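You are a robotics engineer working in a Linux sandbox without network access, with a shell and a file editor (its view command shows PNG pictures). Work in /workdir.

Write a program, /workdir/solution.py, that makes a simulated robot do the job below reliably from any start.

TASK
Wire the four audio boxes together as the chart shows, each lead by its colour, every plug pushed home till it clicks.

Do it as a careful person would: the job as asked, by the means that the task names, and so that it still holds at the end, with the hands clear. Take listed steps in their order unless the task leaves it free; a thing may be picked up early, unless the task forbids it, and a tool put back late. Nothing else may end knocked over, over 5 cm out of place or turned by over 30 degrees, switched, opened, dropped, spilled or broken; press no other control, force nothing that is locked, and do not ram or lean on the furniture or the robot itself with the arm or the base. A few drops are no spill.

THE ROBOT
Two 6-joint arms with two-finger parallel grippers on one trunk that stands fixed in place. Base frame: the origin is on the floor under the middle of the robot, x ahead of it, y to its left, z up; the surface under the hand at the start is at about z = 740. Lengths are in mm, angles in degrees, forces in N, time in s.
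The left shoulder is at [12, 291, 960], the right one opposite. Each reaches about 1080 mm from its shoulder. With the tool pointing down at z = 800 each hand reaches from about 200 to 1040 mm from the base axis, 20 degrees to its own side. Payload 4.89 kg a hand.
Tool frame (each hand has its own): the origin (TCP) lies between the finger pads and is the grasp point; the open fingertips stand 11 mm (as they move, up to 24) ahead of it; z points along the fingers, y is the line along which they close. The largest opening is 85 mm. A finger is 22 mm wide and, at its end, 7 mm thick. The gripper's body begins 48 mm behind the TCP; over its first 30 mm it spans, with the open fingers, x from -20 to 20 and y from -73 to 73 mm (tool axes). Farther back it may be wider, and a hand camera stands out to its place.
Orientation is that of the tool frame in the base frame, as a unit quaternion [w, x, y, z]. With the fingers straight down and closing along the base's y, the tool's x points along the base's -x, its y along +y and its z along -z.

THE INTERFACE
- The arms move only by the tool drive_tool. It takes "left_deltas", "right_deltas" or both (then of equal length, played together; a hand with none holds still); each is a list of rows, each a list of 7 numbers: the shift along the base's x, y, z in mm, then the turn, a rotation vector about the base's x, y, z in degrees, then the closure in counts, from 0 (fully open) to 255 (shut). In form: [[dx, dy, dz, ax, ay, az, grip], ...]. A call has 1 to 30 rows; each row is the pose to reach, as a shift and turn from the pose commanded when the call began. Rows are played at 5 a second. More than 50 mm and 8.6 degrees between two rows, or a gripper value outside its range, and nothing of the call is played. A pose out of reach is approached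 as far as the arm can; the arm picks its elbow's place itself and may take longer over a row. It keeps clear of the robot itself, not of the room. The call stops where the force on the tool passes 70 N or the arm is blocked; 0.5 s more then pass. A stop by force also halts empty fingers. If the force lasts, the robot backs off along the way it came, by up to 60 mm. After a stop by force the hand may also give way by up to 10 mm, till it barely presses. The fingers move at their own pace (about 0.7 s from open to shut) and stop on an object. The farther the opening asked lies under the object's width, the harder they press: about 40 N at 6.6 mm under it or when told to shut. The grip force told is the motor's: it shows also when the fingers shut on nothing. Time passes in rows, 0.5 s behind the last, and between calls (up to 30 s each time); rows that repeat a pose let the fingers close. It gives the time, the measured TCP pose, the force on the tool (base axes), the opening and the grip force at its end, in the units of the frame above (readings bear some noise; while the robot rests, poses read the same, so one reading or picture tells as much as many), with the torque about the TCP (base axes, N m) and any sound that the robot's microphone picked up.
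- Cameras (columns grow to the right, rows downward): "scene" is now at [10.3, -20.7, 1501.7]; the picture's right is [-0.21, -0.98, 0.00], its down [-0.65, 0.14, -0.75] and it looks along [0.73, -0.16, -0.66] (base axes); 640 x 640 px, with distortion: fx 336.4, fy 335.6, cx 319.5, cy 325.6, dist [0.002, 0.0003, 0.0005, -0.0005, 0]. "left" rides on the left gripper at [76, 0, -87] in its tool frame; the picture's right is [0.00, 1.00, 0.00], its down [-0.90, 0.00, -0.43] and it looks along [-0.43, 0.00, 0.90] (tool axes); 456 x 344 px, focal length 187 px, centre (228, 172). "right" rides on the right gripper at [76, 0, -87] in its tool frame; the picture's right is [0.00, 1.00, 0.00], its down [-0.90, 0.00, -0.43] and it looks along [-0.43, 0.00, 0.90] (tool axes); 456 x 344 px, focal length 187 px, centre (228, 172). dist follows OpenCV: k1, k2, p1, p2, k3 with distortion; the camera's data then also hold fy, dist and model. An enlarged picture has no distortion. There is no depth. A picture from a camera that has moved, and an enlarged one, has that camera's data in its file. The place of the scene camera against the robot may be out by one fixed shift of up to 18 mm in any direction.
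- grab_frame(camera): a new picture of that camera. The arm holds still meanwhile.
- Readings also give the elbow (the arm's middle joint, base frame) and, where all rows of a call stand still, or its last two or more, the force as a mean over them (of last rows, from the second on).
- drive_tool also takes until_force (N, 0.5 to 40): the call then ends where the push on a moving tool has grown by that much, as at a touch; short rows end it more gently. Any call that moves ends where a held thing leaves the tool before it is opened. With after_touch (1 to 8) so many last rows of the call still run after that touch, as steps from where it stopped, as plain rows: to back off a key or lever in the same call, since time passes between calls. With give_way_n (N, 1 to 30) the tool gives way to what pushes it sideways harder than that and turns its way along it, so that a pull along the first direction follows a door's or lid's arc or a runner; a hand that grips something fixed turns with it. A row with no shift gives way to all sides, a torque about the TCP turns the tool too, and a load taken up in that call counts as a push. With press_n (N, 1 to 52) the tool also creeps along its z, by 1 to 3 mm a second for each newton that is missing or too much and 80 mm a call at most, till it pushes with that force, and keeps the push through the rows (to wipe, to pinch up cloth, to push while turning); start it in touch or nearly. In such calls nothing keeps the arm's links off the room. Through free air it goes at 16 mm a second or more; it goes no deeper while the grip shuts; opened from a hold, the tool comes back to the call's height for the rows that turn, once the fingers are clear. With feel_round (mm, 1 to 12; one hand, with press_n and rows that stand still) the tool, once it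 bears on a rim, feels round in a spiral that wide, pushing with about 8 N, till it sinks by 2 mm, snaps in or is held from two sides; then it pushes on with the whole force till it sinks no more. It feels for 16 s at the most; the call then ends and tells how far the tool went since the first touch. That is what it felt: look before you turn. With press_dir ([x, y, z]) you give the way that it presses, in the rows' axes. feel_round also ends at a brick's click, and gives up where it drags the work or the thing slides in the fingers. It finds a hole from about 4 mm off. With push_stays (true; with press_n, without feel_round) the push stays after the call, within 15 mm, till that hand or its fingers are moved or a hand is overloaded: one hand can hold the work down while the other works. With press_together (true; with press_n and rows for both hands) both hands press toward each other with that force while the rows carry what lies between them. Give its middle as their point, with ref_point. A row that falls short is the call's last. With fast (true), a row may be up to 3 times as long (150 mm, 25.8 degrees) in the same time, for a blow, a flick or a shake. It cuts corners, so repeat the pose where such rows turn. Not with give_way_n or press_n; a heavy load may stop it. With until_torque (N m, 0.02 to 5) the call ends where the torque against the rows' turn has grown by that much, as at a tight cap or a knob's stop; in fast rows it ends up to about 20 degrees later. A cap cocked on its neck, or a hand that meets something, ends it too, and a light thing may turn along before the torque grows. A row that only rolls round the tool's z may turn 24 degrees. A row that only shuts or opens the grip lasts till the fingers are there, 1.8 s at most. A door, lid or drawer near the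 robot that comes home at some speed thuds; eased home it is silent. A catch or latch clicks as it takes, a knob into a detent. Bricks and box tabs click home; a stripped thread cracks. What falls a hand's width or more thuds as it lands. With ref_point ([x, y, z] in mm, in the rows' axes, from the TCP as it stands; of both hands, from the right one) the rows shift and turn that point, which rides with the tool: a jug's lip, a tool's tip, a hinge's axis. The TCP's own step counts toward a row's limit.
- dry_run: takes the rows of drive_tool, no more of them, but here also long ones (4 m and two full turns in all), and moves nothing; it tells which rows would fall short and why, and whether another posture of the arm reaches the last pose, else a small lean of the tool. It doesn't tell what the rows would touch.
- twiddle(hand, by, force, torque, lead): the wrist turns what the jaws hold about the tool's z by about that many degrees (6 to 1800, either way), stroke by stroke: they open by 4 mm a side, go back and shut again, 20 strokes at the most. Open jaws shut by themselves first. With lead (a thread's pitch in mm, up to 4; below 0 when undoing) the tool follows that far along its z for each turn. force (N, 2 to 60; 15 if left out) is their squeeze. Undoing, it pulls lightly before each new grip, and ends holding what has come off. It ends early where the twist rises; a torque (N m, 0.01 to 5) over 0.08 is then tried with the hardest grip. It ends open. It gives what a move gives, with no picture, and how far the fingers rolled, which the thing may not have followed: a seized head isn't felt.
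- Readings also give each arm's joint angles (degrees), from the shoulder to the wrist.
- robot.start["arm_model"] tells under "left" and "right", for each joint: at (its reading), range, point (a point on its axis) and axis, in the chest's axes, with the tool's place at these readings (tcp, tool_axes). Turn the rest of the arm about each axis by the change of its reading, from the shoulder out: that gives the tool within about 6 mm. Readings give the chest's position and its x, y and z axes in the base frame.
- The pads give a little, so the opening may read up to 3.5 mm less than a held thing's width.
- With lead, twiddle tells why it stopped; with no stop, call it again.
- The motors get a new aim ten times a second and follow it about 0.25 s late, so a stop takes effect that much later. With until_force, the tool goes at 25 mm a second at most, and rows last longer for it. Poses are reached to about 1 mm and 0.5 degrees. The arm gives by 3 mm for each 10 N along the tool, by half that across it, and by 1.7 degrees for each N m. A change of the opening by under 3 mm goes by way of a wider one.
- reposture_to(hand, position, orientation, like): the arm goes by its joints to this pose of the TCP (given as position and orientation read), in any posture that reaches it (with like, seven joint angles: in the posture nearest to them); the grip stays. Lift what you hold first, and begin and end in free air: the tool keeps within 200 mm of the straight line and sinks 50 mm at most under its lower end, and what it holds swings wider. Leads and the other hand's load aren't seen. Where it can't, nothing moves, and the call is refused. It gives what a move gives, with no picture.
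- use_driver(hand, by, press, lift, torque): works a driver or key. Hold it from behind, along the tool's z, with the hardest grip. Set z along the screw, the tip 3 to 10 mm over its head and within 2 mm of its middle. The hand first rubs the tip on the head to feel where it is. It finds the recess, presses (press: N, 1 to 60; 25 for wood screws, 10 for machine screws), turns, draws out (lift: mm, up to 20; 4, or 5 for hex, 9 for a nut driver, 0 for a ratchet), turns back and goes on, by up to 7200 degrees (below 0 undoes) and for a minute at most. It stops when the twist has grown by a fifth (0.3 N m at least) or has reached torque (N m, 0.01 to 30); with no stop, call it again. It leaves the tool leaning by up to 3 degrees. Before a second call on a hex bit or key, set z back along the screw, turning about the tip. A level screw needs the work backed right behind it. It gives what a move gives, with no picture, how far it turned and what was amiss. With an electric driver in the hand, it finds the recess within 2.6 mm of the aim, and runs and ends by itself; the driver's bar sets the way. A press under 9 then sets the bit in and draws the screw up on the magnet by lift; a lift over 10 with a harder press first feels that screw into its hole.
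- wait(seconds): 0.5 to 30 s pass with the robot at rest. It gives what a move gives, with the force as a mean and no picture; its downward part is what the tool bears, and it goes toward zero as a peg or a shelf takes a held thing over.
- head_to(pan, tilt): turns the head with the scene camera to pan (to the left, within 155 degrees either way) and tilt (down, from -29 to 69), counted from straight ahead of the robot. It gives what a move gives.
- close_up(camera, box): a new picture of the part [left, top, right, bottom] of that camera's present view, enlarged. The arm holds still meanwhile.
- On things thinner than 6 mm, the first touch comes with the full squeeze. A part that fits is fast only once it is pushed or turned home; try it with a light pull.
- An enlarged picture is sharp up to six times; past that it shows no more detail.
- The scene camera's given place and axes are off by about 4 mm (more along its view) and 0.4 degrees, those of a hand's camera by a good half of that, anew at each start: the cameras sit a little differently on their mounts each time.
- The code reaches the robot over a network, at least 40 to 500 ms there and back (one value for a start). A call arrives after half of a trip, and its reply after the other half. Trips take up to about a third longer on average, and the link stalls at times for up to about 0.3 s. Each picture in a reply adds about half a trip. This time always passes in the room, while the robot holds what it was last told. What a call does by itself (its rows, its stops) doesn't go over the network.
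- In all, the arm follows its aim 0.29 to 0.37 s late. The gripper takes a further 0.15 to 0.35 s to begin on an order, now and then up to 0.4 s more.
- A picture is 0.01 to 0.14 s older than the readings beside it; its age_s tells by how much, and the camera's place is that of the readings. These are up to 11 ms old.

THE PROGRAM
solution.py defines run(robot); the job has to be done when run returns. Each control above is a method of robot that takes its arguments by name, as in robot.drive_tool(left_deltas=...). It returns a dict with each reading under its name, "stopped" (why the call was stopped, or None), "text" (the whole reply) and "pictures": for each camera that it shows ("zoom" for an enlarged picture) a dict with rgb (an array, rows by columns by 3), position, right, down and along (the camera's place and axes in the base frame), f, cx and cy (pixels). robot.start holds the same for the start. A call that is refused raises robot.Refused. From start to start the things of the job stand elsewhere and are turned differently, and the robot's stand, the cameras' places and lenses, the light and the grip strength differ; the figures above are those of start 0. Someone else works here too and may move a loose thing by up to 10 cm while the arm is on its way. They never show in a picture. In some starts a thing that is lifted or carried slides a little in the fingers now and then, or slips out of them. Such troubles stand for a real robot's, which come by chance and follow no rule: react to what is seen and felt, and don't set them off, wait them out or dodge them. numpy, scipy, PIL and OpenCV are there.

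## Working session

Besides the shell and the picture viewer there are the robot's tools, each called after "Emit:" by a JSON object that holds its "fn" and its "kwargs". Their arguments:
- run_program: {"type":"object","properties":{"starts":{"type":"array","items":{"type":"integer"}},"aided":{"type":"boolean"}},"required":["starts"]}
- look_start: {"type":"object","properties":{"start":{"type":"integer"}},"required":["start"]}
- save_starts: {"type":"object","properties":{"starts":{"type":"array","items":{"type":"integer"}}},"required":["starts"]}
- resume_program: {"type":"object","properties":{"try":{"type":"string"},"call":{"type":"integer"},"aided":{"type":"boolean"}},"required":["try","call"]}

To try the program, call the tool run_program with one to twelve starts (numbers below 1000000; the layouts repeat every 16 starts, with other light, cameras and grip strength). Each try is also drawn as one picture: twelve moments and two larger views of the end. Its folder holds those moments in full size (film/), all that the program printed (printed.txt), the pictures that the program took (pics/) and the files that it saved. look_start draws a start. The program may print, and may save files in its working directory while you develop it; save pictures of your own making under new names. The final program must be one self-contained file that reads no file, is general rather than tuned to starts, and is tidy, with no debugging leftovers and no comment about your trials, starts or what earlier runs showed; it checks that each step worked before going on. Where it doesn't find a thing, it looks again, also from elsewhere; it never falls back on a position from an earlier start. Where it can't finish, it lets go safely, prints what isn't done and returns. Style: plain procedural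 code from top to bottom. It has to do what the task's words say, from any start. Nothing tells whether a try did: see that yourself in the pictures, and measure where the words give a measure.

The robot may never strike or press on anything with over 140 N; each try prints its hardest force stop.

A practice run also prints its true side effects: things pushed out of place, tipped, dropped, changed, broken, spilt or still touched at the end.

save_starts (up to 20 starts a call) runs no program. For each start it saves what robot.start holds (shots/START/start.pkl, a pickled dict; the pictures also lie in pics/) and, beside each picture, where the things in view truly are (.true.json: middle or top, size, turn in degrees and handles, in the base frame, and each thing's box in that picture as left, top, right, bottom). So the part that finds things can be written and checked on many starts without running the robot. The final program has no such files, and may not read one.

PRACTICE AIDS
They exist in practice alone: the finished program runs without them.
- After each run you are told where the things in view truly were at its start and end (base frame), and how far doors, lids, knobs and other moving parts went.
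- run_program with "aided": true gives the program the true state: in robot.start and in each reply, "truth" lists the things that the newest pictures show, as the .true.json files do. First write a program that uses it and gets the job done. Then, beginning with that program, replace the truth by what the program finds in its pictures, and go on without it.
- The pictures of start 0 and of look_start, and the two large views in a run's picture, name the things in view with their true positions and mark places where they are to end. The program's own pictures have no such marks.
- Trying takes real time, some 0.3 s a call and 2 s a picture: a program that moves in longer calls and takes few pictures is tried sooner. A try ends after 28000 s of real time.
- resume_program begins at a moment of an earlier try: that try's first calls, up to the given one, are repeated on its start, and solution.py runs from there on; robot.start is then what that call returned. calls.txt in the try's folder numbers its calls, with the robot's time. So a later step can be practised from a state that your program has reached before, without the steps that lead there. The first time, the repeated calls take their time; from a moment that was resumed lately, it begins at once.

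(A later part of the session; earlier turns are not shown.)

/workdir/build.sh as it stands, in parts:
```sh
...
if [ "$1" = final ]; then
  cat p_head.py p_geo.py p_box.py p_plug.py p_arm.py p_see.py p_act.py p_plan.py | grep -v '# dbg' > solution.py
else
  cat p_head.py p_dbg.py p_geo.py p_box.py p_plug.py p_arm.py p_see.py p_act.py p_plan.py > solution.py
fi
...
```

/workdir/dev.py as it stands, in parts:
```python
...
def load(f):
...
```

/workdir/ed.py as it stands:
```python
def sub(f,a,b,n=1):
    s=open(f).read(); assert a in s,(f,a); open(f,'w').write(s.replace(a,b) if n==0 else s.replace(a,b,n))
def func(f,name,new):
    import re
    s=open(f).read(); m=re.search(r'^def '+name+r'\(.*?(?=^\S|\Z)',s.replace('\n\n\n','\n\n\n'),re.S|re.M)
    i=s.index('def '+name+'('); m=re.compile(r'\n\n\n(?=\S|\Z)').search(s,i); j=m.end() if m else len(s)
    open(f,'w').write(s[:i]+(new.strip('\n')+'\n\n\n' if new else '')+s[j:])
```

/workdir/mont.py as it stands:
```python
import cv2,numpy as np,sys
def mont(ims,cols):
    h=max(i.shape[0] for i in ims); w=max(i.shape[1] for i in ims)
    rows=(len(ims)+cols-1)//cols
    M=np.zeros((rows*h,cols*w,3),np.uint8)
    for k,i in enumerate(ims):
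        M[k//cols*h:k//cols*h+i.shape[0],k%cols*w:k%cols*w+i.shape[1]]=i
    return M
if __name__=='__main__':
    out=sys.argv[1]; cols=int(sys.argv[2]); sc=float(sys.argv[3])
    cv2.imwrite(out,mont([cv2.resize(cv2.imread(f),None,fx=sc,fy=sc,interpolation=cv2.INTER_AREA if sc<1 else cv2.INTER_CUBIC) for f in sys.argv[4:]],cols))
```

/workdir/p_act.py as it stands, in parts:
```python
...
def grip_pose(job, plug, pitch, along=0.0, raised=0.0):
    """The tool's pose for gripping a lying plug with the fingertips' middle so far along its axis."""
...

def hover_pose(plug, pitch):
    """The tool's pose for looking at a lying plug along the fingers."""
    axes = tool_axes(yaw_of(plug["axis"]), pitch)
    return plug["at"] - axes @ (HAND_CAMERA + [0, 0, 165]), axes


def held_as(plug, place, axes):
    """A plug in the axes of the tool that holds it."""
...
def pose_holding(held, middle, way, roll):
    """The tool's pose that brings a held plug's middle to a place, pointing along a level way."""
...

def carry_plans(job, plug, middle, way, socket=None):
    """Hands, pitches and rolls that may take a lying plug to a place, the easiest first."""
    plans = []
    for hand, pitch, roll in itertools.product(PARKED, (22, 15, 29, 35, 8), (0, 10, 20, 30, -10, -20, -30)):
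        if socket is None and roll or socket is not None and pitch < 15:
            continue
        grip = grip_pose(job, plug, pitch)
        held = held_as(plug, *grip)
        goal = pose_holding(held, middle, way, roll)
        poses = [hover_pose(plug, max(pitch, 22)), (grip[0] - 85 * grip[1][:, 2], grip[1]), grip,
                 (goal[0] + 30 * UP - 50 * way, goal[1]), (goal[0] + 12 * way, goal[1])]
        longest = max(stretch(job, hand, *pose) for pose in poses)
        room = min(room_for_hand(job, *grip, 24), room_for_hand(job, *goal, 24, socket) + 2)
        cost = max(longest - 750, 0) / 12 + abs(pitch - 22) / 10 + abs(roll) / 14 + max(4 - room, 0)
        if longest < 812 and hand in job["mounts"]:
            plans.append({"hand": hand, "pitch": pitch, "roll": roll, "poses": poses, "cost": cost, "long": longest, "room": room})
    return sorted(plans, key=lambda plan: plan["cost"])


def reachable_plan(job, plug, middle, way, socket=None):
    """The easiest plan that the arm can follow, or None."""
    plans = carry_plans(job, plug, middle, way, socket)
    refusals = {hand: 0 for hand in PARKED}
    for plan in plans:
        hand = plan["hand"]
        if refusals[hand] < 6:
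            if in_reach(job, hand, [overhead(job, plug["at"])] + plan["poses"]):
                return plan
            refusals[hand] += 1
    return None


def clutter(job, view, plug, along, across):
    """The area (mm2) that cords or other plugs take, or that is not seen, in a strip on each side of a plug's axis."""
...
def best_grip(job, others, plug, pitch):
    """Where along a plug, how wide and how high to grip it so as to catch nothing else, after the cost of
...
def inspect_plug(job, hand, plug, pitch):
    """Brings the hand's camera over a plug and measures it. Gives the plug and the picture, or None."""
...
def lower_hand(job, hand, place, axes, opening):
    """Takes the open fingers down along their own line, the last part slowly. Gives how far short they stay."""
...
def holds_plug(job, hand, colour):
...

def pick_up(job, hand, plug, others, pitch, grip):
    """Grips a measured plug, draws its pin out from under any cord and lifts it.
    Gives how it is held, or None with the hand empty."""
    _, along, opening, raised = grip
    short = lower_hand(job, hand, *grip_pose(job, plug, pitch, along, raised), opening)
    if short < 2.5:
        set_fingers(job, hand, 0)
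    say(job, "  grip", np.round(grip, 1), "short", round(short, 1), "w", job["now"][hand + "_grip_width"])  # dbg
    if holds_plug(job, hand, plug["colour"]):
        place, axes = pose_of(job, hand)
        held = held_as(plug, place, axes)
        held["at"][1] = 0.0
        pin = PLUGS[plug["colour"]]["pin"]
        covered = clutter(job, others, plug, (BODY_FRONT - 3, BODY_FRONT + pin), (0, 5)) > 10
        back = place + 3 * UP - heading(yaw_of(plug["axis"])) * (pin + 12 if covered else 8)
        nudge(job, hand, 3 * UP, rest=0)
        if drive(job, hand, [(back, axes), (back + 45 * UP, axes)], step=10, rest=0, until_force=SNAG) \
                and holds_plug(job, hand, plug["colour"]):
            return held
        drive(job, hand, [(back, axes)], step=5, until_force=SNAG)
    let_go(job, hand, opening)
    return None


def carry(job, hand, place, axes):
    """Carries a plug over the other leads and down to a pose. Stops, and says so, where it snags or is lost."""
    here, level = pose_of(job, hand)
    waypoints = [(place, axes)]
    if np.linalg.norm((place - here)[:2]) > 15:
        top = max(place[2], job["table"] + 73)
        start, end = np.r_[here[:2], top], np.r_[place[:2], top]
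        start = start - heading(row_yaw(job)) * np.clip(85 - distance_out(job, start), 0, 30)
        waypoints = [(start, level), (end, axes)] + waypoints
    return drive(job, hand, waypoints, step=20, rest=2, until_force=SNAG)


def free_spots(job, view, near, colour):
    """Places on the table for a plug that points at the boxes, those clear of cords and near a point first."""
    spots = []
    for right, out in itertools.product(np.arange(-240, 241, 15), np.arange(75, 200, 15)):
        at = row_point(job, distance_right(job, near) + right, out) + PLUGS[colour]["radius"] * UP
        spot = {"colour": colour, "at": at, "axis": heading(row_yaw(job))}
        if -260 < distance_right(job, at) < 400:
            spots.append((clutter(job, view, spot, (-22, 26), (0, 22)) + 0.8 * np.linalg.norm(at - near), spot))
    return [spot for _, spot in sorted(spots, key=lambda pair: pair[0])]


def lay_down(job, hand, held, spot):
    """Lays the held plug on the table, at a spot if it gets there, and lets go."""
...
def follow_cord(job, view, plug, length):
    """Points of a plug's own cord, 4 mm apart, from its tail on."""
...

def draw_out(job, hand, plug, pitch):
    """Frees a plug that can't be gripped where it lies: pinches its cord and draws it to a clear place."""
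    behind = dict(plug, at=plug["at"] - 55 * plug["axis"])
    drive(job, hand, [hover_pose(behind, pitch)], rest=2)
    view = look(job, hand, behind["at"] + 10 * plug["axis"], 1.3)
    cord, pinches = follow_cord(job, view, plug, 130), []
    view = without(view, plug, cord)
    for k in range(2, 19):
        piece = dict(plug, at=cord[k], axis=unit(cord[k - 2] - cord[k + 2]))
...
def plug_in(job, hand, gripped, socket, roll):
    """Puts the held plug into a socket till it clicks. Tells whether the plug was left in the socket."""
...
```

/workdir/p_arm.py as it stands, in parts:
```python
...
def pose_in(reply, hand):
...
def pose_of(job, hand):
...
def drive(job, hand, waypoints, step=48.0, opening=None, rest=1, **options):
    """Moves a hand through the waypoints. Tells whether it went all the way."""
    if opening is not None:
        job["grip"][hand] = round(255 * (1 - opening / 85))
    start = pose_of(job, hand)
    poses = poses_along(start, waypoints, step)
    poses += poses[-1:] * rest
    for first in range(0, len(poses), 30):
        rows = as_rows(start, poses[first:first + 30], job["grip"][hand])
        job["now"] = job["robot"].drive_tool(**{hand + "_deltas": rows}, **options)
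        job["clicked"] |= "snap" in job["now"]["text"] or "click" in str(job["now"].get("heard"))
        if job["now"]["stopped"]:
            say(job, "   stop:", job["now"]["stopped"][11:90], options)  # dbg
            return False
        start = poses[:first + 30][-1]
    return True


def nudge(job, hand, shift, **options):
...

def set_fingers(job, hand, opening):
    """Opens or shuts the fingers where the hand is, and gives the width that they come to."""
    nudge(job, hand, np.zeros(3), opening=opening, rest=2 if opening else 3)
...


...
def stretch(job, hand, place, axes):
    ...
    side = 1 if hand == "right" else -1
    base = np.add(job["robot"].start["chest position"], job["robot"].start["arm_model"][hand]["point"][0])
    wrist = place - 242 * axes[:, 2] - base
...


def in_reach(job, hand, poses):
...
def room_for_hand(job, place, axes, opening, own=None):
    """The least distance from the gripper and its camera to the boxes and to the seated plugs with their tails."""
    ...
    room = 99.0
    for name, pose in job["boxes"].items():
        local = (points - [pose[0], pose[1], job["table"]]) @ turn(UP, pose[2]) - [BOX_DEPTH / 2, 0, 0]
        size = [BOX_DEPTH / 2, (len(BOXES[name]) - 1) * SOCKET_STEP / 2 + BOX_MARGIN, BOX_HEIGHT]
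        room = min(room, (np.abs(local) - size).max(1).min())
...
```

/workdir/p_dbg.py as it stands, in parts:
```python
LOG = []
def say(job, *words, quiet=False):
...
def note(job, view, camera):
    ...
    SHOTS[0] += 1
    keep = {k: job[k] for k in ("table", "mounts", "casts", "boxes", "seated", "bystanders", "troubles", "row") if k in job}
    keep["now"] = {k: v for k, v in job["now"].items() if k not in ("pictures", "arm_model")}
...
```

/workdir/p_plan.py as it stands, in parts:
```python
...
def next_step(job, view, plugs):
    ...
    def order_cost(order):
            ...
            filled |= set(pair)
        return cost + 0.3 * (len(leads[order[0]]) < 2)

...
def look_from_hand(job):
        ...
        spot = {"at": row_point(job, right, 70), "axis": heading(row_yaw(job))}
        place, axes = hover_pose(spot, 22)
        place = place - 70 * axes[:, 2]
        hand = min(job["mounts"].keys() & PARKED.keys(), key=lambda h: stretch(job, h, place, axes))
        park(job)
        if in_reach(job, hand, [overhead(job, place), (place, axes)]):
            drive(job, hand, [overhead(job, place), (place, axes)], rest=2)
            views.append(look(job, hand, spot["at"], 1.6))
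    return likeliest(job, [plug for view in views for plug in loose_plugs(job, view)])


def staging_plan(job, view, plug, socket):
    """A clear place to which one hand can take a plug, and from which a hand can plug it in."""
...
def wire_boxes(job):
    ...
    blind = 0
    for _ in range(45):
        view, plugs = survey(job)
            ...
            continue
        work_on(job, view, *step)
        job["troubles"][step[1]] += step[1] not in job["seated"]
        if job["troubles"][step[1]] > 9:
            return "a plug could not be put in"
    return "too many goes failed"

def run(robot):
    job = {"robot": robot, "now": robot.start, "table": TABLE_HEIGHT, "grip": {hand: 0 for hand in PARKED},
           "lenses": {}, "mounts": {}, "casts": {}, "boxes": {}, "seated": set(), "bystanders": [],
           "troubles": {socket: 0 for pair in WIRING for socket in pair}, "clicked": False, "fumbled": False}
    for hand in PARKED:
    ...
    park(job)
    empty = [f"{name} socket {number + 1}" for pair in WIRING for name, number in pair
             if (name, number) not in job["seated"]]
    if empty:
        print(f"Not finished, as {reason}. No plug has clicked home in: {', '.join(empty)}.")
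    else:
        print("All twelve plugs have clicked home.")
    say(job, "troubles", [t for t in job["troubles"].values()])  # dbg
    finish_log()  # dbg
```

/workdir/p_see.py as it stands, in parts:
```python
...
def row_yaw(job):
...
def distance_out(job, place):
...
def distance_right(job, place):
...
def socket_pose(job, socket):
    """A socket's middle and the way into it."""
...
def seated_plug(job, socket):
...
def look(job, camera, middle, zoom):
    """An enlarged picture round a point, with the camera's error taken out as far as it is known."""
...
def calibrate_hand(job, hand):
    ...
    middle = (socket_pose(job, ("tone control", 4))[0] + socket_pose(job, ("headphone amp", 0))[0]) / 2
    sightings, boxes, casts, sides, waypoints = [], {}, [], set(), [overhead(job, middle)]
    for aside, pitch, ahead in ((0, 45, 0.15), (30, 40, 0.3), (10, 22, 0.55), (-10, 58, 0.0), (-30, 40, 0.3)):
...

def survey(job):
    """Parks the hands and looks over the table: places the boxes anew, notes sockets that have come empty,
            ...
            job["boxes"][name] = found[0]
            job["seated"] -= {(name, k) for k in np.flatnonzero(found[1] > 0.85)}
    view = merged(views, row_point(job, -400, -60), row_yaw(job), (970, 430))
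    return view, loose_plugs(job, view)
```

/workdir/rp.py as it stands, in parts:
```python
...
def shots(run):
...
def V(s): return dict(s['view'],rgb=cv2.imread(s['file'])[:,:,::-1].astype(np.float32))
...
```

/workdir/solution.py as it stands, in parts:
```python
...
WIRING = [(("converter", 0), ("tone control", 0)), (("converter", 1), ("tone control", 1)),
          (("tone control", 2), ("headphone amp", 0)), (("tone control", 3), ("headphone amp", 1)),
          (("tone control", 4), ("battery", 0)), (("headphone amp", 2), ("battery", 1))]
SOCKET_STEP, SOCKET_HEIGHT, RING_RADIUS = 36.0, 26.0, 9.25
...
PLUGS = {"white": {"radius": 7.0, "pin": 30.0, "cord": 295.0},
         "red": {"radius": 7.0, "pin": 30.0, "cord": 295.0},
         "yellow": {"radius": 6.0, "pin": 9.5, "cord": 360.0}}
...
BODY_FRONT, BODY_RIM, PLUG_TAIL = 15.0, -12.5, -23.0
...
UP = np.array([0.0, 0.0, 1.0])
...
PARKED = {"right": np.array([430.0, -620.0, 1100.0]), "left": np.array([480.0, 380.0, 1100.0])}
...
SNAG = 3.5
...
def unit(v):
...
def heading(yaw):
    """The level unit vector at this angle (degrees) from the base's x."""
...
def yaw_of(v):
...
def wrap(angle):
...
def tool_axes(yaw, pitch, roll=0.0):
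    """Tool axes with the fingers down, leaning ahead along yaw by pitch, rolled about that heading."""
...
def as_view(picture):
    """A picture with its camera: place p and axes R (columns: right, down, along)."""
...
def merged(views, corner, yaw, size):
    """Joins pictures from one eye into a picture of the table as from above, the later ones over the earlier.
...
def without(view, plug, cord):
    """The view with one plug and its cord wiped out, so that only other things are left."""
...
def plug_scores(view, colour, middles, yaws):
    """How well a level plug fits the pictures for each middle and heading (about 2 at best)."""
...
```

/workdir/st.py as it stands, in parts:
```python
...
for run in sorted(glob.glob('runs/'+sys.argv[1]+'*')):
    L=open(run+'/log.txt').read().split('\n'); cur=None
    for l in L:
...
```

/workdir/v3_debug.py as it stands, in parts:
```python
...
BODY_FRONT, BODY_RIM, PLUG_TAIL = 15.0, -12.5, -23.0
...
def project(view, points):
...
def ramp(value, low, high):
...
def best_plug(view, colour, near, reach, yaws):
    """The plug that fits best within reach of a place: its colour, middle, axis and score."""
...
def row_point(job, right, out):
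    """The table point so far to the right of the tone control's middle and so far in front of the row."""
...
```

```bash
cd /workdir && cp -r p_*.py v/ && cat > e1.py <<'E'
from ed import *
# ---- arms
func('p_arm.py','overhead','')
func('p_arm.py','park','')
func('p_arm.py','stretch','''
def shoulder_of(job, hand):
    return np.add(job["robot"].start["chest position"], job["robot"].start["arm_model"][hand]["point"][0])


def stretch(job, hand, place, axes):
    """How far the arm's first wrist joint is from its shoulder at this pose; about 815 is a straight arm."""
    side = 1 if hand == "right" else -1
    wrist = place - 242 * axes[:, 2] - shoulder_of(job, hand)
    across = heading(yaw_of(wrist) + 90 - side * np.degrees(np.arcsin(min(134 / np.hypot(*wrist[:2]), 1))))
    return float(np.linalg.norm(wrist - 100 * unit(np.cross(axes[:, 2], across)) - 134 * side * across))


def within_reach(job, hand, place, axes):
    """The pose, drawn toward the hand's shoulder as far as needed to leave the arm a little bent."""
    toward = heading(yaw_of(shoulder_of(job, hand) - place))
    for _ in range(30):
        if stretch(job, hand, place, axes) > 790:
            place = place + 10 * toward
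    return place, axes


def overhead(job, hand, place):
    """A pose high over the leads near a place, well clear of the boxes and the chart."""
    place = place - heading(row_yaw(job)) * max(110 - distance_out(job, place), 0)
    return within_reach(job, hand, np.r_[place[:2], job["table"] + 230], tool_axes(row_yaw(job), 20))


def park(job):
    """Takes the empty hands up and out of the head camera's way."""
    for hand, parked in 3 * list(PARKED.items()):
        place = pose_of(job, hand)[0]
        if np.linalg.norm(place - parked) > 20 and hand not in job["caught"]:
            low = job["boxes"] and place[2] < job["table"] + 180
            drive(job, hand, ([overhead(job, hand, place)] if low else []) + [(parked, tool_axes(0, 0))], rest=0)


def slacken(job, hand, least):
    """Goes a little the way that a cord pulls the hand, where it pulls with more than the least force."""
    job["now"] = job["robot"].wait(seconds=0.5)
    pull = np.multiply(job["now"][hand + "_force"], [1, 1, 0])
    say(job, "   pull", job["now"][hand + "_force"]) if np.linalg.norm(pull) > least else 0  # dbg
    if np.linalg.norm(pull) > least:
        way = unit(pull + 0.5 * heading(row_yaw(job)) * (distance_out(job, pose_of(job, hand)[0]) > 50))
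        nudge(job, hand, 14 * way, step=5, rest=0, until_force=6)


def let_go(job, hand, opening=23):
    """Opens the fingers a little and lifts them out of the leads. A cord that rides up on them is given slack
    till it drops off; a hand that stays caught is left where it is."""
    set_fingers(job, hand, opening)
    slacken(job, hand, 2.0)
    place, axes = pose_of(job, hand)
    waypoints = [(place - 15 * axes[:, 2], axes)]
    for limit in (2.5, 2.5, 2.5, 3, 3, 4, 4, 5, 6, 8):
        place = waypoints[0][0] if waypoints else pose_of(job, hand)[0]
        top = within_reach(job, hand, np.r_[place[:2], job["table"] + 200], axes)
        if drive(job, hand, waypoints + [top], step=10, rest=0, until_force=limit):
            return
        job["robot"].close_up(camera=hand, box=[57, 86, 399, 344])  # dbg
        slacken(job, hand, 0.0)
        waypoints = []
    job["caught"].add(hand)
''')
sub('p_arm.py','''        start = poses[:first + 30][-1]
''','''        start = poses[:first + 30][-1]
        if np.linalg.norm(pose_of(job, hand)[0] - start[0]) > 12 and "press_n" not in options: say(job, "   off", (pose_of(job, hand)[0] - start[0]).round(), job["now"]["text"][:300].split("clock")[0])  # dbg
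''')
sub('p_see.py','[overhead(job, middle)]','[overhead(job, hand, middle)]')
# ---- gripping
func('p_act.py','let_go','')
func('p_act.py','free_spots','')
sub('p_act.py','[overhead(job, plug["at"])]','[overhead(job, hand, plug["at"])]',0)
func('p_act.py','carry_plans','''
def carry_plans(job, plug, socket):
    """Hands, pitches and rolls that may take a lying plug to a socket, the easiest first."""
    home, plans = seated_plug(job, socket), []
    for pitch, roll in itertools.product((22, 15, 29, 35), (0, 10, 20, 30, -10, -20, -30)):
        grip = grip_pose(job, plug, pitch)
        place, axes = pose_holding(held_as(plug, *grip), home["at"], home["axis"], roll)
        poses = [hover_pose(plug, max(pitch, 22)), (grip[0] - 85 * grip[1][:, 2], grip[1]), grip,
                 (place + 30 * UP - 50 * home["axis"], axes), (place + 12 * home["axis"], axes)]
        room = min(room_for_hand(job, *grip, 24), room_for_hand(job, place, axes, 24, socket) + 2)
        for hand in usable_hands(job):
            longest = max(stretch(job, hand, *pose) for pose in poses)
            cost = max(longest - 750, 0) / 12 + abs(pitch - 22) / 10 + abs(roll) / 14 + max(4 - room, 0)
            if longest < 812:
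                plans.append({"hand": hand, "pitch": pitch, "roll": roll, "poses": poses, "cost": cost})
                plans[-1].update(long=longest, room=room)  # dbg
    return sorted(plans, key=lambda plan: plan["cost"])
''')
sub('p_act.py','''def reachable_plan(job, plug, middle, way, socket=None):
    """The easiest plan that the arm can follow, or None."""
    plans = carry_plans(job, plug, middle, way, socket)
    refusals = {hand: 0 for hand in PARKED}
    for plan in plans:''','''def reachable_plan(job, plug, socket):
    """The easiest plan that the arm can follow, or None."""
    refusals = {hand: 0 for hand in PARKED}
    for plan in carry_plans(job, plug, socket):''')
sub('p_arm.py','def shoulder_of(','''def usable_hands(job):
    return [hand for hand in PARKED if hand in job["mounts"]]


def shoulder_of(''')
func('p_act.py','pick_up','''
def pick_up(job, hand, plug, others, pitch, grip):
    """Grips a measured plug, draws its pin out from under any cord and lifts it.
    Gives how it is held, or None with the hand empty."""
    _, along, opening, raised = grip
    radius, pin = PLUGS[plug["colour"]]["radius"], PLUGS[plug["colour"]]["pin"]
    short = lower_hand(job, hand, *grip_pose(job, plug, pitch, along, raised), opening)
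    if short < 2.5:
        set_fingers(job, hand, 2 * radius - 3.2)
        say(job, "  soft", job["now"][hand + "_grip_width"], job["now"][hand + "_finger_force"])  # dbg
        if job["now"][hand + "_grip_width"] < 2 * radius + 1:
            set_fingers(job, hand, 0)
    say(job, "  grip", np.round(grip, 1), "short", round(short, 1), "w", job["now"][hand + "_grip_width"])  # dbg
    if holds_plug(job, hand, plug["colour"]):
        place, axes = pose_of(job, hand)
        held = held_as(plug, place, axes)
        held["at"][1] = 0.0
        covered = clutter(job, others, plug, (BODY_FRONT - 6, BODY_FRONT + pin + 3), (0, 11)) > 12
        nudge(job, hand, 3 * UP, rest=0)
        for back in (pin + 14 if covered else 8, pin + 30):
            if not nudge_to(job, hand, place + 3 * UP - back * heading(yaw_of(plug["axis"]))):
                slacken(job, hand, 0.0)
            low = pose_of(job, hand)[0]
            if nudge_to(job, hand, low + 45 * UP):
                if holds_plug(job, hand, plug["colour"]):
                    return held
                break
            drive(job, hand, [(low, axes)], step=10)
    let_go(job, hand, opening)
    return None
''')
sub('p_act.py','nudge_to(','ease_to(',0)
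sub('p_arm.py','def set_fingers(','''def ease_to(job, hand, place):
    """Shifts a hand to a place among the leads. Tells whether it got there without a snag."""
    return drive(job, hand, [(place, pose_of(job, hand)[1])], step=8, rest=0, until_force=SNAG)


def set_fingers(''')
func('p_act.py','carry','''
def carry(job, hand, place, axes):
    """Carries a plug over the other leads, clear of the boxes, and down to a pose. Tells whether it got there
    without a snag."""
    here, level = pose_of(job, hand)
    waypoints = [(place, axes)]
    if np.linalg.norm((place - here)[:2]) > 15:
        top, way = max(place[2], job["table"] + 73), heading(row_yaw(job))
        fronts = [socket_pose(job, socket)[0] for pair in WIRING for socket in pair]
        clear = max(distance_out(job, front) for front in fronts) + 70
        start, end = (np.r_[spot[:2], top] - way * max(clear - distance_out(job, spot), 0) for spot in (here, place))
        waypoints = [(start, level), (end, axes), (np.r_[place[:2], top], axes)] + waypoints
    return drive(job, hand, waypoints, step=20, rest=2, until_force=SNAG)
''')
func('p_act.py','draw_out','''
def pinches_for(job, hand, view, plug, cord):
    """Spots at which a plug's pin or its cord can be pinched, the clearest first."""
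    ahead = max(BODY_FRONT + PLUGS[plug["colour"]]["pin"] - 12, 29)
    pieces = [("pin", 12, dict(plug, at=plug["at"] + ahead * plug["axis"]))]
    pieces += [("cord", 0.7 * k, dict(plug, at=cord[k], axis=unit(cord[k - 2] - cord[k + 2]))) for k in range(2, 29, 2)]
    pinches = []
    for part, cost, piece in pieces:
        poses = []
        for way, pitch in itertools.product((piece["axis"], -piece["axis"]), (10, 28)):
            place, axes = grip_pose(job, {"at": np.r_[piece["at"][:2], job["table"]], "axis": way}, pitch)
            longest = max(stretch(job, hand, place - back * axes[:, 2], axes) for back in (0, 85))
            poses.append((abs(wrap(yaw_of(way) - row_yaw(job))) / 30 + (pitch - 10) / 3 + 5 * max(longest - 790, 0)
                          + 30 * max(3 - room_for_hand(job, place, axes, 15), 0), place, axes))
        awkward, place, axes = min(poses, key=lambda pose: pose[0])
        cost += awkward + sum(clutter(job, view, piece, (-14, 13), (0, width)) for width in (8, 15))
        pinches.append({"part": part, "cost": cost, "piece": piece, "place": place, "axes": axes})
    return sorted(pinches, key=lambda pinch: pinch["cost"])


def pulls_for(job, view, plug, pinch):
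    """Shifts of a pinched spot, each with where it leaves the plug and what it meets there and on the way."""
    spot, rigid = pinch["piece"]["at"], pinch["part"] == "pin"

    def dragged(shift):
        line = spot + shift - plug["at"]
        trailing = spot + shift - np.linalg.norm(spot - plug["at"]) * unit(line)
        return dict(plug, at=plug["at"] + shift) if rigid else dict(plug, at=trailing, axis=-unit(line))

    pulls = []
    for length, aside in itertools.product((30, 50, 75, 105), range(-150, 151, 30) if rigid else range(-60, 61, 20)):
        way = heading(yaw_of(-pinch["piece"]["axis"]) + aside)
        moved = dragged(length * way)
        out, right = distance_out(job, moved["at"]), distance_right(job, moved["at"])
        cost = pinch["cost"] + 0.2 * length + abs(aside) / 10 + 2 * max(out - 200, 70 - out, -250 - right, right - 400, 0)
        cost += 0.4 * clutter(job, view, {"at": spot, "axis": way}, (12, length + 12), (0, 9))
        for share, weight in ((1.0, 1.0), (0.7, 0.5), (0.35, 0.15)):
            passing = dragged(share * length * way)
            cost += weight * (clutter(job, view, passing, (-18, 30), (0, 11))
                              + 0.5 * clutter(job, view, passing, (-18, 18), (0, 20)))
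            cost += 30 * max(3 - room_for_hand(job, pinch["place"] + share * length * way, pinch["axes"], 15), 0)
        pulls.append(dict(pinch, cost=cost, shift=length * way, moved=moved))
    return pulls


def choose_pull(job, hand, view, plug, socket):
    """The pinch and pull that best leave a plug clear of other things and within reach for its socket."""
    cord = follow_cord(job, view, plug, 130)
    view = without(view, plug, cord)
    pulls = [pull for pinch in pinches_for(job, hand, view, plug, cord)[:5] for pull in pulls_for(job, view, plug, pinch)]
    for pull in pulls:
        pull["cost"] += 25 * job["pinched"].count((socket, pull["part"]))
    middle, way = socket_pose(job, socket)
    best = {"cost": np.inf}
    for pull in sorted(pulls, key=lambda pull: pull["cost"])[:60]:
        if pull["cost"] < best["cost"]:
            plans = carry_plans(job, pull["moved"], socket)
            astray = np.linalg.norm(pull["moved"]["at"] - middle + 120 * way)
            pull["cost"] += 8 * plans[0]["cost"] if plans else 100 + astray
            best = min(best, pull, key=lambda pull: pull["cost"])
    return best


def draw_out(job, hand, plug, socket):
    """Frees a plug that can't be gripped where it lies: pinches its cord or pin and draws it to a better place."""
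    behind = {"at": plug["at"] - 25 * plug["axis"], "axis": heading(row_yaw(job))}
    poses = [hover_pose(behind, pitch, 200) for pitch in (22, 35)]
    place, axes = poses[stretch(job, hand, *poses[0]) > 780]
    parked = np.linalg.norm(pose_of(job, hand)[0] - PARKED[hand]) < 30
    drive(job, hand, parked * [overhead(job, hand, place)] + [within_reach(job, hand, place, axes)], opening=24, rest=2)
    pull = choose_pull(job, hand, look(job, hand, behind["at"], 1.3), plug, socket)
    job["pinched"].append((socket, pull["part"]))
    short = lower_hand(job, hand, pull["place"] - 1.2 * UP, pull["axes"], 15 if pull["part"] == "pin" else 13)
    if short < 5:
        set_fingers(job, hand, 0)
        nudge(job, hand, 3 * UP, rest=0)
        ease_to(job, hand, pose_of(job, hand)[0] + pull["shift"])
    say(job, "  draw", pull["part"], round(pull["cost"]), round(np.linalg.norm(pull["piece"]["at"] - plug["at"])), "to", round(distance_right(job, pull["moved"]["at"])), round(distance_out(job, pull["moved"]["at"])), "short", round(short, 1), "w", job["now"][hand + "_grip_width"])  # dbg
    let_go(job, hand, np.clip(job["now"][hand + "_grip_width"] + 8, 14, 24))
''')
sub('p_act.py','''def hover_pose(plug, pitch):''','def hover_pose(plug, pitch, distance=165):')
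sub('p_act.py','[0, 0, 165]','[0, 0, distance]')
# ---- plan
func('p_plan.py','staging_plan','')
func('p_plan.py','work_on','''
def work_on(job, plug, socket):
    """One go at a plug: plugs it in, or first draws it clear of other things or within reach."""
    plan = reachable_plan(job, plug, socket)
    say(job, plug["colour"], "s,d,yaw", round(distance_right(job, plug["at"])), round(distance_out(job, plug["at"])), round(wrap(yaw_of(plug["axis"]) - row_yaw(job))), "->", socket, plan and [plan[k] if k == "hand" else round(plan[k]) for k in ("hand", "pitch", "roll", "long", "room")])  # dbg
    troubles = job["troubles"][socket]
    seen = plan and inspect_plug(job, plan["hand"], plug, plan["pitch"])
    if not seen:
        if not plan or troubles % 3 == 2:
            park(job)
            draw_out(job, nearest_hand(job, plug["at"]), plug, socket)
        return
    hand, pitch = plan["hand"], plan["pitch"]
    plug, close = seen
    others = without(close, plug, follow_cord(job, close, plug, 30))
    grip = best_grip(job, others, plug, pitch)
    if job["fumbled"] or grip[0] > min(18 + 9 * troubles, 60):
        say(job, "  blocked", job["fumbled"], np.round(grip, 1), round(room_for_hand(job, *grip_pose(job, plug, pitch, grip[1]), grip[2]), 1))  # dbg
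        job["fumbled"] = False
        draw_out(job, hand, plug, socket)
        return
    held = pick_up(job, hand, plug, others, pitch, grip)
    if not held or not plug_in(job, hand, held, socket, plan["roll"]):
        job["fumbled"] = grip[0] > 8 or troubles > 0
        if held and holds_plug(job, hand, plug["colour"]):
            lay_down(job, hand, held, plug)
        elif held:
            let_go(job, hand)
''')
sub('p_plan.py','''        place, axes = hover_pose(spot, 22)
        place = place - 70 * axes[:, 2]
        hand = min(job["mounts"].keys() & PARKED.keys(), key=lambda h: stretch(job, h, place, axes))
        park(job)
        if in_reach(job, hand, [overhead(job, place), (place, axes)]):
            drive(job, hand, [overhead(job, place), (place, axes)], rest=2)
            views.append(look(job, hand, spot["at"], 1.6))
''','''        hand = nearest_hand(job, spot["at"])
        park(job)
        drive(job, hand, [overhead(job, hand, spot["at"]), within_reach(job, hand, *hover_pose(spot, 22, 235))], rest=2)
        views.append(look(job, hand, spot["at"], 1.6))
''')
sub('p_arm.py','def within_reach(','''def nearest_hand(job, place):
    return min(usable_hands(job), key=lambda hand: stretch(job, hand, place, tool_axes(row_yaw(job), 22)))


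def within_reach(''')
sub('p_plan.py','0.3 * (len(leads[order[0]]) < 2)','2.0 * (len(leads[order[0]]) < 2)')
sub('p_plan.py','work_on(job, view, *step)','work_on(job, *step)')
sub('p_plan.py','range(45)','range(60)')
sub('p_plan.py','''        if job["troubles"][step[1]] > 9:
''','''        if job["caught"]:
            return "a hand is caught in a lead"
        if job["troubles"][step[1]] > 13:
''')
sub('p_plan.py','''"bystanders": [],
''','''"doubtful": set(),
           "bystanders": [], "pinched": [], "caught": set(),
''')
sub('p_plan.py','''    else:
        print("All twelve plugs have clicked home.")
''','''    elif job["doubtful"]:
        print(f"All plugs have clicked, but none is seen home now in: {socket_names(job['doubtful'])}.")
    else:
        print("All twelve plugs have clicked and are seen home.")
''')
sub('p_plan.py','''    empty = [f"{name} socket {number + 1}" for pair in WIRING for name, number in pair
             if (name, number) not in job["seated"]]
''','''    empty = set(job["troubles"]) - job["seated"]
''')
sub('p_plan.py',"{', '.join(empty)}","{socket_names(empty)}")
sub('p_plan.py','def run(robot):','''def socket_names(sockets):
    return ", ".join(f"{name} socket {number + 1}" for name, number in sorted(sockets))


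def run(robot):''')
sub('p_plan.py','''def run(robot):
''','''def run(robot):
    if RESUME: return resumed(robot)  # dbg
''')
sub('p_see.py','''            job["seated"] -= {(name, k) for k in np.flatnonzero(found[1] > 0.85)}
''','''            job["seated"] -= {(name, k) for k in np.flatnonzero(found[1] > 0.85)}
        job["doubtful"] |= {socket for socket in job["seated"] if socket[0] == name and not shows_home(job, view, socket)}
''')
sub('p_see.py','''    for name, pose in job["boxes"].items():
        middle = np.r_[pose[:2], job["table"] + SOCKET_HEIGHT]
''','''    job["doubtful"] = set()
    for name, pose in job["boxes"].items():
        middle = np.r_[pose[:2], job["table"] + SOCKET_HEIGHT]
''')
sub('p_see.py','def survey(job):','''def shows_home(job, view, socket):
    """Whether the picture shows a plug of the socket's colour standing right against it."""
    plug, offsets = seated_plug(job, socket), np.arange(-30.0, 6.0)
    scores = plug_scores(view, plug["colour"], plug["at"] + np.outer(offsets, plug["axis"]), [yaw_of(plug["axis"])])
    return scores.max() > 1.0 and offsets[scores.argmax()] > -4


def survey(job):''')
sub('p_see.py','''    view = merged(''','''    job["doubtful"] and say(job, "  doubtful", job["doubtful"])  # dbg
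    view = merged(''')
sub('p_dbg.py','LOG = []','RESUME = None')
sub('p_dbg.py','"troubles", "row")','"troubles", "row", "pinched")')
E
python e1.py && cat >> p_dbg.py <<'E'
def resumed(robot):
    import base64, pickle
    job, start, code = pickle.loads(base64.b64decode(RESUME))
    for key, value in start.items():
        if key not in robot.start: robot.start[key] = value
    job["robot"] = robot
    job["now"] = robot.wait(seconds=0.5)
    for lens in job["lenses"].values(): lens["rgb"] = np.zeros(lens["rgb"])
    job["lenses"]["scene"] = as_view(robot.grab_frame(camera="scene")["pictures"]["scene"])
    job["grip"] = {h: 255 if job["now"][h + "_finger_force"] > 5 else round(255 * (1 - min(job["now"][h + "_grip_width"] + 0.3, 85) / 85)) for h in PARKED}
    exec(code, globals(), {"job": job})


E
cat > mkres.py <<'E'
# mkres.py run t 'code' : solution.py that resumes with the state noted at time t
import base64,subprocess
from rp import *
run,t,code=sys.argv[1],float(sys.argv[2]),sys.argv[3]
S=shots(run); s=[x for x in S if x['t']<=t][-1]; job=dict(s['job']); job.pop('now')
st=pickle.load(open('shots/0/start.pkl','rb'))
job.setdefault('pinched',[]); job.update(doubtful=set(),caught=set(),clicked=False,fumbled=False,lenses={})
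d=glob.glob('runs/*'+run)[-1]
for hand in PARKED:
    x=[y for y in S if y['cam']==hand][0]
    p,ax=pose_in(x['job']['now'],hand); v=x['view']   # first hand picture: mount still unknown
    import json
    j=json.load(open(d+f'/pics/000_{hand}.json'))
    job['lenses'][hand]=dict(p=(v['p']-p)@ax,R=ax.T@v['R'],f=j['f'],fy=j.get('fy',j['f']),cx=j['cx'],cy=j['cy'],dist=j.get('dist'),rgb=(344,456,3))
start={'arm_model':st['arm_model'],'chest position':s['job']['now']['chest position']}
subprocess.run('./build.sh')
src=open('solution.py').read().replace('RESUME = None','RESUME = '+repr(base64.b64encode(pickle.dumps((job,start,code)))))
open('solution.py','w').write(src)
E
./build.sh; cat runs/011_start57/pics/000_left.json; ls shots; python - <<'E'
import pickle
for n in (0,3,7):
    st=pickle.load(open(f'/workdir/shots/{n}/start.pkl','rb')); print(st['chest position'],st['arm_model']['left']['point'][0],st['arm_model']['right']['point'][0])
E
```

```text
{"position": [569.6, 221.7, 1149.0], "right": [0.0009, 1.0, 0.0002], "down": [0.9022, -0.0009, 0.4315], "along": [0.4315, -0.0002, -0.9022], "f": 187.4, "cx": 228.0, "cy": 172.0, "age_s": 0.025}0
1
10
11
12
13
14
15
2
3
4
5
6
7
8
9
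[0.1, -0.1, 960.0] [60.0, 420.0, 0.0] [60.0, -420.0, 0.0]
[0.1, 0.1, 959.9] [60.0, 420.0, 0.0] [60.0, -420.0, 0.0]
[0.1, -0.0, 959.9] [60.0, 420.0, 0.0] [60.0, -420.0, 0.0]
```

```bash
cd /workdir && cat > t14.py <<'E'
from rp import *
from mont import mont
import re,types
st=pickle.load(open('shots/0/start.pkl','rb'))
ims=[]
for a in sys.argv[1:]:
    run,t=a.split(':'); t=float(t); S=shots(run)
    H=[s for s in S if s['cam']!='scene' and s['t']<=t]; wide,close=H[-1],H[-2]
    log=[l for l in open(glob.glob('runs/*'+run)[-1]+'/log.txt') if 's,d,yaw' in l and float(l.split()[0])<=t][-1]
    w=log.split(); job=dict(wide['job'],robot=types.SimpleNamespace(start=st)); job.setdefault('pinched',[])
    socket=eval(re.search(r'-> (\(.*?\))',log)[1])
    at_=row_point(job,float(w[3]),float(w[4]))+PLUGS[w[1]]['radius']*UP
    plug=best_plug(V(close),w[1],at_,8,row_yaw(job)+float(w[5])+np.arange(-30,31,7.5))
    v=V(wide); t0=time.time(); p=choose_pull(job,wide['cam'],v,plug,socket)
    print(a,p['part'],round(p['cost']),p['shift'].round(),round(time.time()-t0,1))
    im=cv2.imread(wide['file']); P=lambda x:tuple(int(c) for c in project(v,x))
    m=ramp(without(v,plug,follow_cord(job,v,plug,130))['layers'][...,:4].max(-1),.35,.75)
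    im[...,0]=np.maximum(im[...,0],m*200)
    cv2.circle(im,P(p['piece']['at']),6,(0,255,0),2); cv2.line(im,P(p['piece']['at']),P(p['piece']['at']+p['shift']),(0,255,0),1)
    q=p['moved']; cv2.arrowedLine(im,P(q['at']-15*q['axis']),P(q['at']+15*q['axis']),(255,255,0),3)
    cv2.putText(im,a[-6:],(4,16),0,.6,(255,0,255),2); ims.append(im)
cv2.imwrite('v/a.png',mont(ims,4))
E
python t14.py 011_start59:312 011_start59:341 011_start59:374 011_start59:422 011_start59:476 011_start59:529 011_start57:211 011_start55:796 011_start56:749 011_start56:438 011_start49:643 011_start49:674
```

```text
011_start59:312 cord 345 [-74.  11.   0.] 2.5
011_start59:341 pin 69 [25. 43.  0.] 2.8
011_start59:374 pin 178 [27. 14.  0.] 2.3
011_start59:422 pin 199 [-70. -78.   0.] 2.2
011_start59:476 pin 36 [29.  8.  0.] 2.2
011_start59:529 pin 34 [  9. -29.   0.] 2.0
011_start57:211 cord 120 [-67. -34.   0.] 1.9
011_start55:796 cord 159 [  1. 105.   0.] 2.2
011_start56:749 cord 73 [-11.  28.   0.] 3.6
011_start56:438 cord 59 [ 5. 50.  0.] 4.2
011_start49:643 cord 201 [-40.  97.   0.] 2.5
011_start49:674 cord 42 [-50.  56.   0.] 2.5
```

View /workdir/v/a.png

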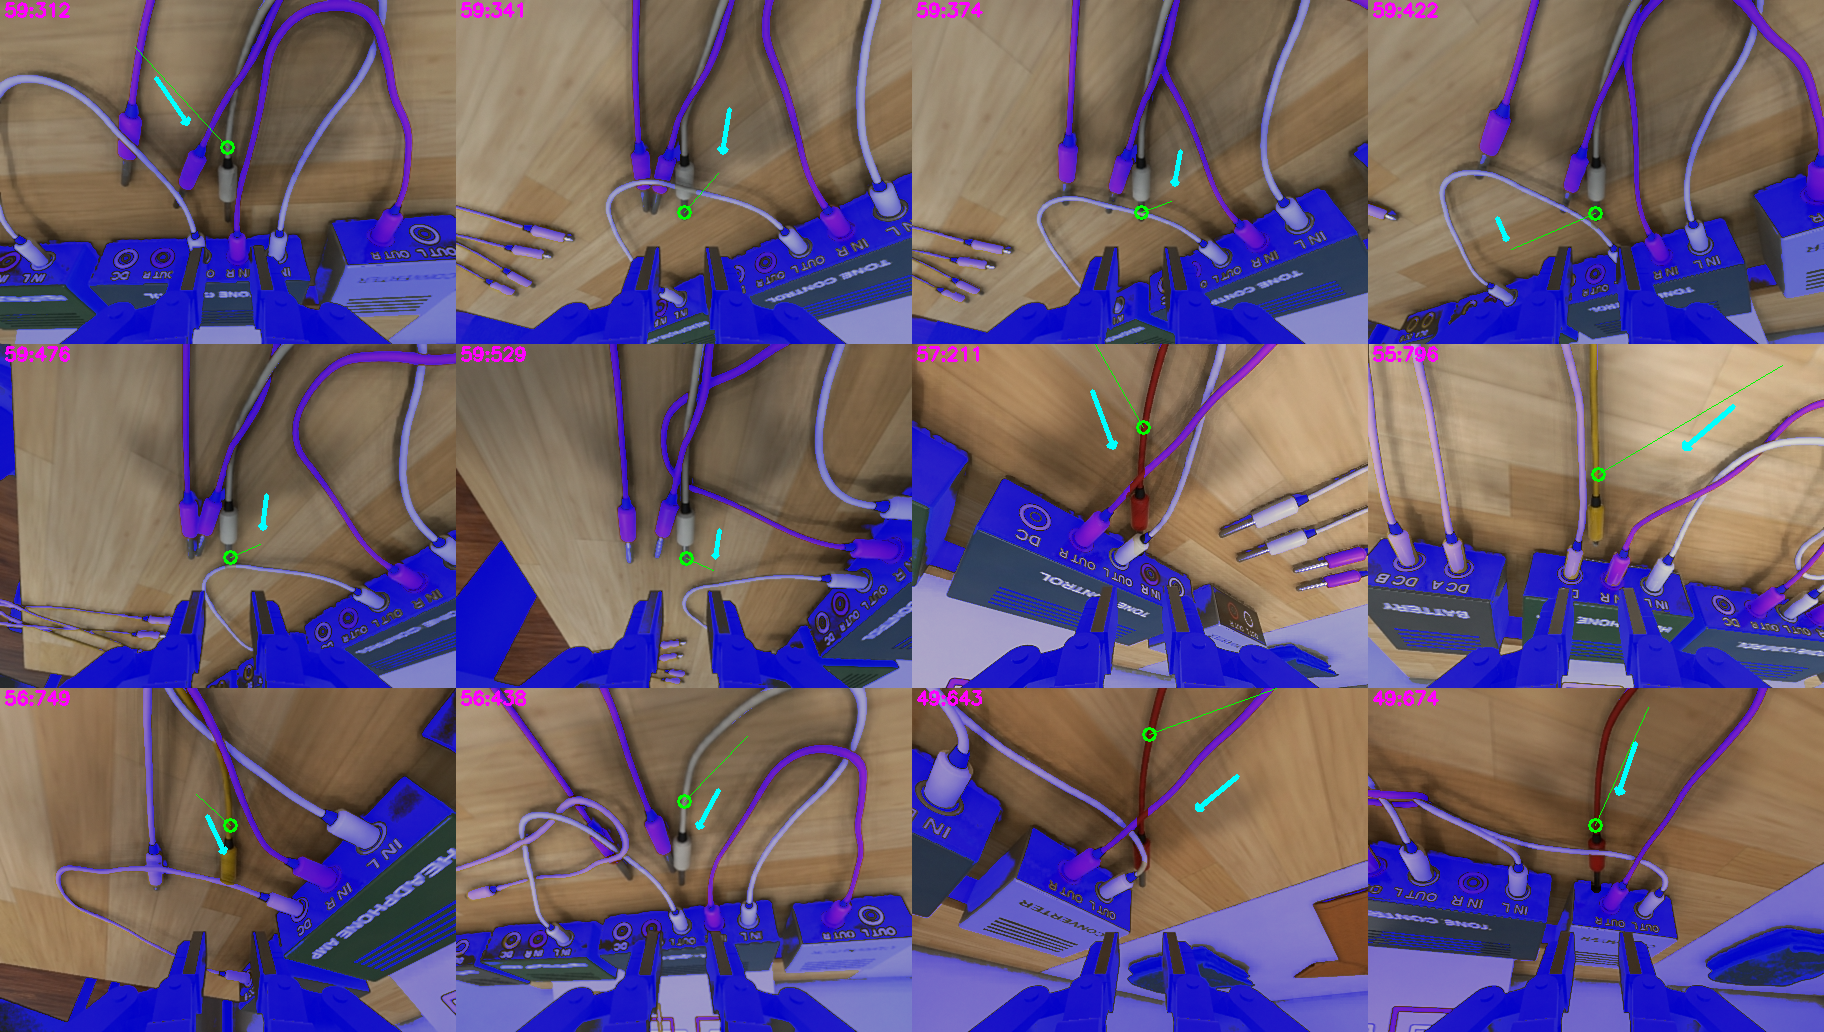

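```bash
cd /workdir && cat > e2.py <<'E'
from ed import *
sub('p_act.py','''    pieces = [("pin", 12, dict(plug, at=plug["at"] + ahead * plug["axis"]))]
    pieces += [("cord", 0.7 * k, dict(plug, at=cord[k], axis=unit(cord[k - 2] - cord[k + 2]))) for k in range(2, 29, 2)]
''','''    pieces = [(part, cost, dict(plug, at=plug["at"] + along * plug["axis"]))
              for part, cost, along in (("pin", 15, ahead), ("relief", 0, PLUG_TAIL - 3.5))]
    pieces += [("cord", k, dict(plug, at=cord[k], axis=unit(cord[k - 2] - cord[k + 2]))) for k in range(4, 29, 3)]
''')
sub('p_act.py','"""Spots at which a plug\'s pin or its cord can be pinched, the clearest first."""','"""Spots at which a plug\'s pin, strain relief or cord can be pinched, the clearest first."""')
func('p_act.py','pulls_for','''
def pulls_for(job, view, plug, pinch):
    """Shifts of a pinched plug, along the table or in a hop, each with the cost of what it meets."""
    covered = clutter(job, view, plug, (PLUG_TAIL, BODY_FRONT + PLUGS[plug["colour"]]["pin"]), (0, 9))
    pulls = []
    for length, aside in itertools.product((30, 50, 75, 105), range(-150, 151, 30)):
        way = heading(yaw_of(-plug["axis"]) + aside)
        moved, sprung = (dict(plug, at=plug["at"] + share * length * way) for share in (1.0, 0.7))
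        out, right = distance_out(job, moved["at"]), distance_right(job, moved["at"])
        cost = pinch["cost"] + 0.2 * length + abs(aside) / 8 + 2 * max(out - 200, 70 - out, -250 - right, right - 400, 0)
        cost += 30 * max(3 - min(room_for_hand(job, pinch["place"] + share * length * way, pinch["axes"], 15)
                                 for share in (0.5, 1.0)), 0)
        for lying, weight in ((moved, 1.0), (sprung, 0.4)):
            cost += weight * (clutter(job, view, lying, (-18, 30), (0, 11)) + clutter(job, view, lying, (-18, 18), (0, 20)) / 2)
        swept = 1.2 * clutter(job, view, dict(pinch["piece"], axis=way), (8, length + 12), (0, 11))
        swept += 0.6 * clutter(job, view, dict(plug, axis=way), (8, length), (0, 7 + 14 * abs(np.sin(np.radians(aside)))))
        pulls.append(dict(pinch, cost=cost + swept, shift=length * way, hop=0, moved=moved))
        if pinch["part"] != "cord":
            pulls.append(dict(pulls[-1], cost=cost + 30 + 1.5 * covered, hop=24))
    return pulls
''')
sub('p_act.py','job["pinched"].count((socket, pull["part"]))','job["pinched"].count((socket, pull["part"], pull["hop"]))')
sub('p_act.py','job["pinched"].append((socket, pull["part"]))','job["pinched"].append((socket, pull["part"], pull["hop"]))')
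sub('p_act.py','15 if pull["part"] == "pin" else 13','13 if pull["part"] == "cord" else 15')
sub('p_act.py','''        nudge(job, hand, 3 * UP, rest=0)
        ease_to(job, hand, pose_of(job, hand)[0] + pull["shift"])
''','''        nudge(job, hand, 3 * UP, rest=0)
        low, hop = pose_of(job, hand)[0], pull["hop"] * UP
        ease_to(job, hand, low + hop, low + hop + pull["shift"])
        if pull["hop"]:
            ease_to(job, hand, np.r_[pose_of(job, hand)[0][:2], low[2]])
''')
sub('p_act.py','say(job, "  draw", pull["part"],','say(job, "  draw", pull["part"], pull["hop"],')
func('p_arm.py','ease_to','''
def ease_to(job, hand, *places):
    """Shifts a hand from place to place among the leads. Tells whether it got there without a snag."""
    return drive(job, hand, [(place, pose_of(job, hand)[1]) for place in places], step=8, rest=0, until_force=SNAG)
''')
sub('t14.py',"print(a,p['part'],","print(a,p['part'],p['hop'],")
E
python e2.py; python t14.py 011_start59:312 011_start59:341 011_start59:374 011_start59:422 011_start59:476 011_start59:529 011_start57:211 011_start55:796 011_start56:749 011_start56:438 011_start49:643 011_start49:674
```

```text
011_start59:312 relief 24 271 [-78. -70.   0.] 3.3
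011_start59:341 pin 24 87 [25. 43.  0.] 3.0
011_start59:374 pin 0 172 [16. 25.  0.] 3.0
011_start59:422 pin 0 195 [ 6. 29.  0.] 3.0
011_start59:476 pin 0 37 [29.  8.  0.] 3.1
011_start59:529 pin 0 39 [  9. -29.   0.] 3.1
011_start57:211 cord 0 249 [-45. -22.   0.] 2.9
011_start55:796 cord 0 141 [-22.  45.   0.] 3.6
011_start56:749 relief 0 89 [-2. 30.  0.] 3.6
011_start56:438 cord 0 45 [-2. 30.  0.] 3.6
011_start49:643 cord 0 79 [-17.  25.   0.] 3.7
011_start49:674 relief 0 11 [-44.  23.   0.] 3.5
```

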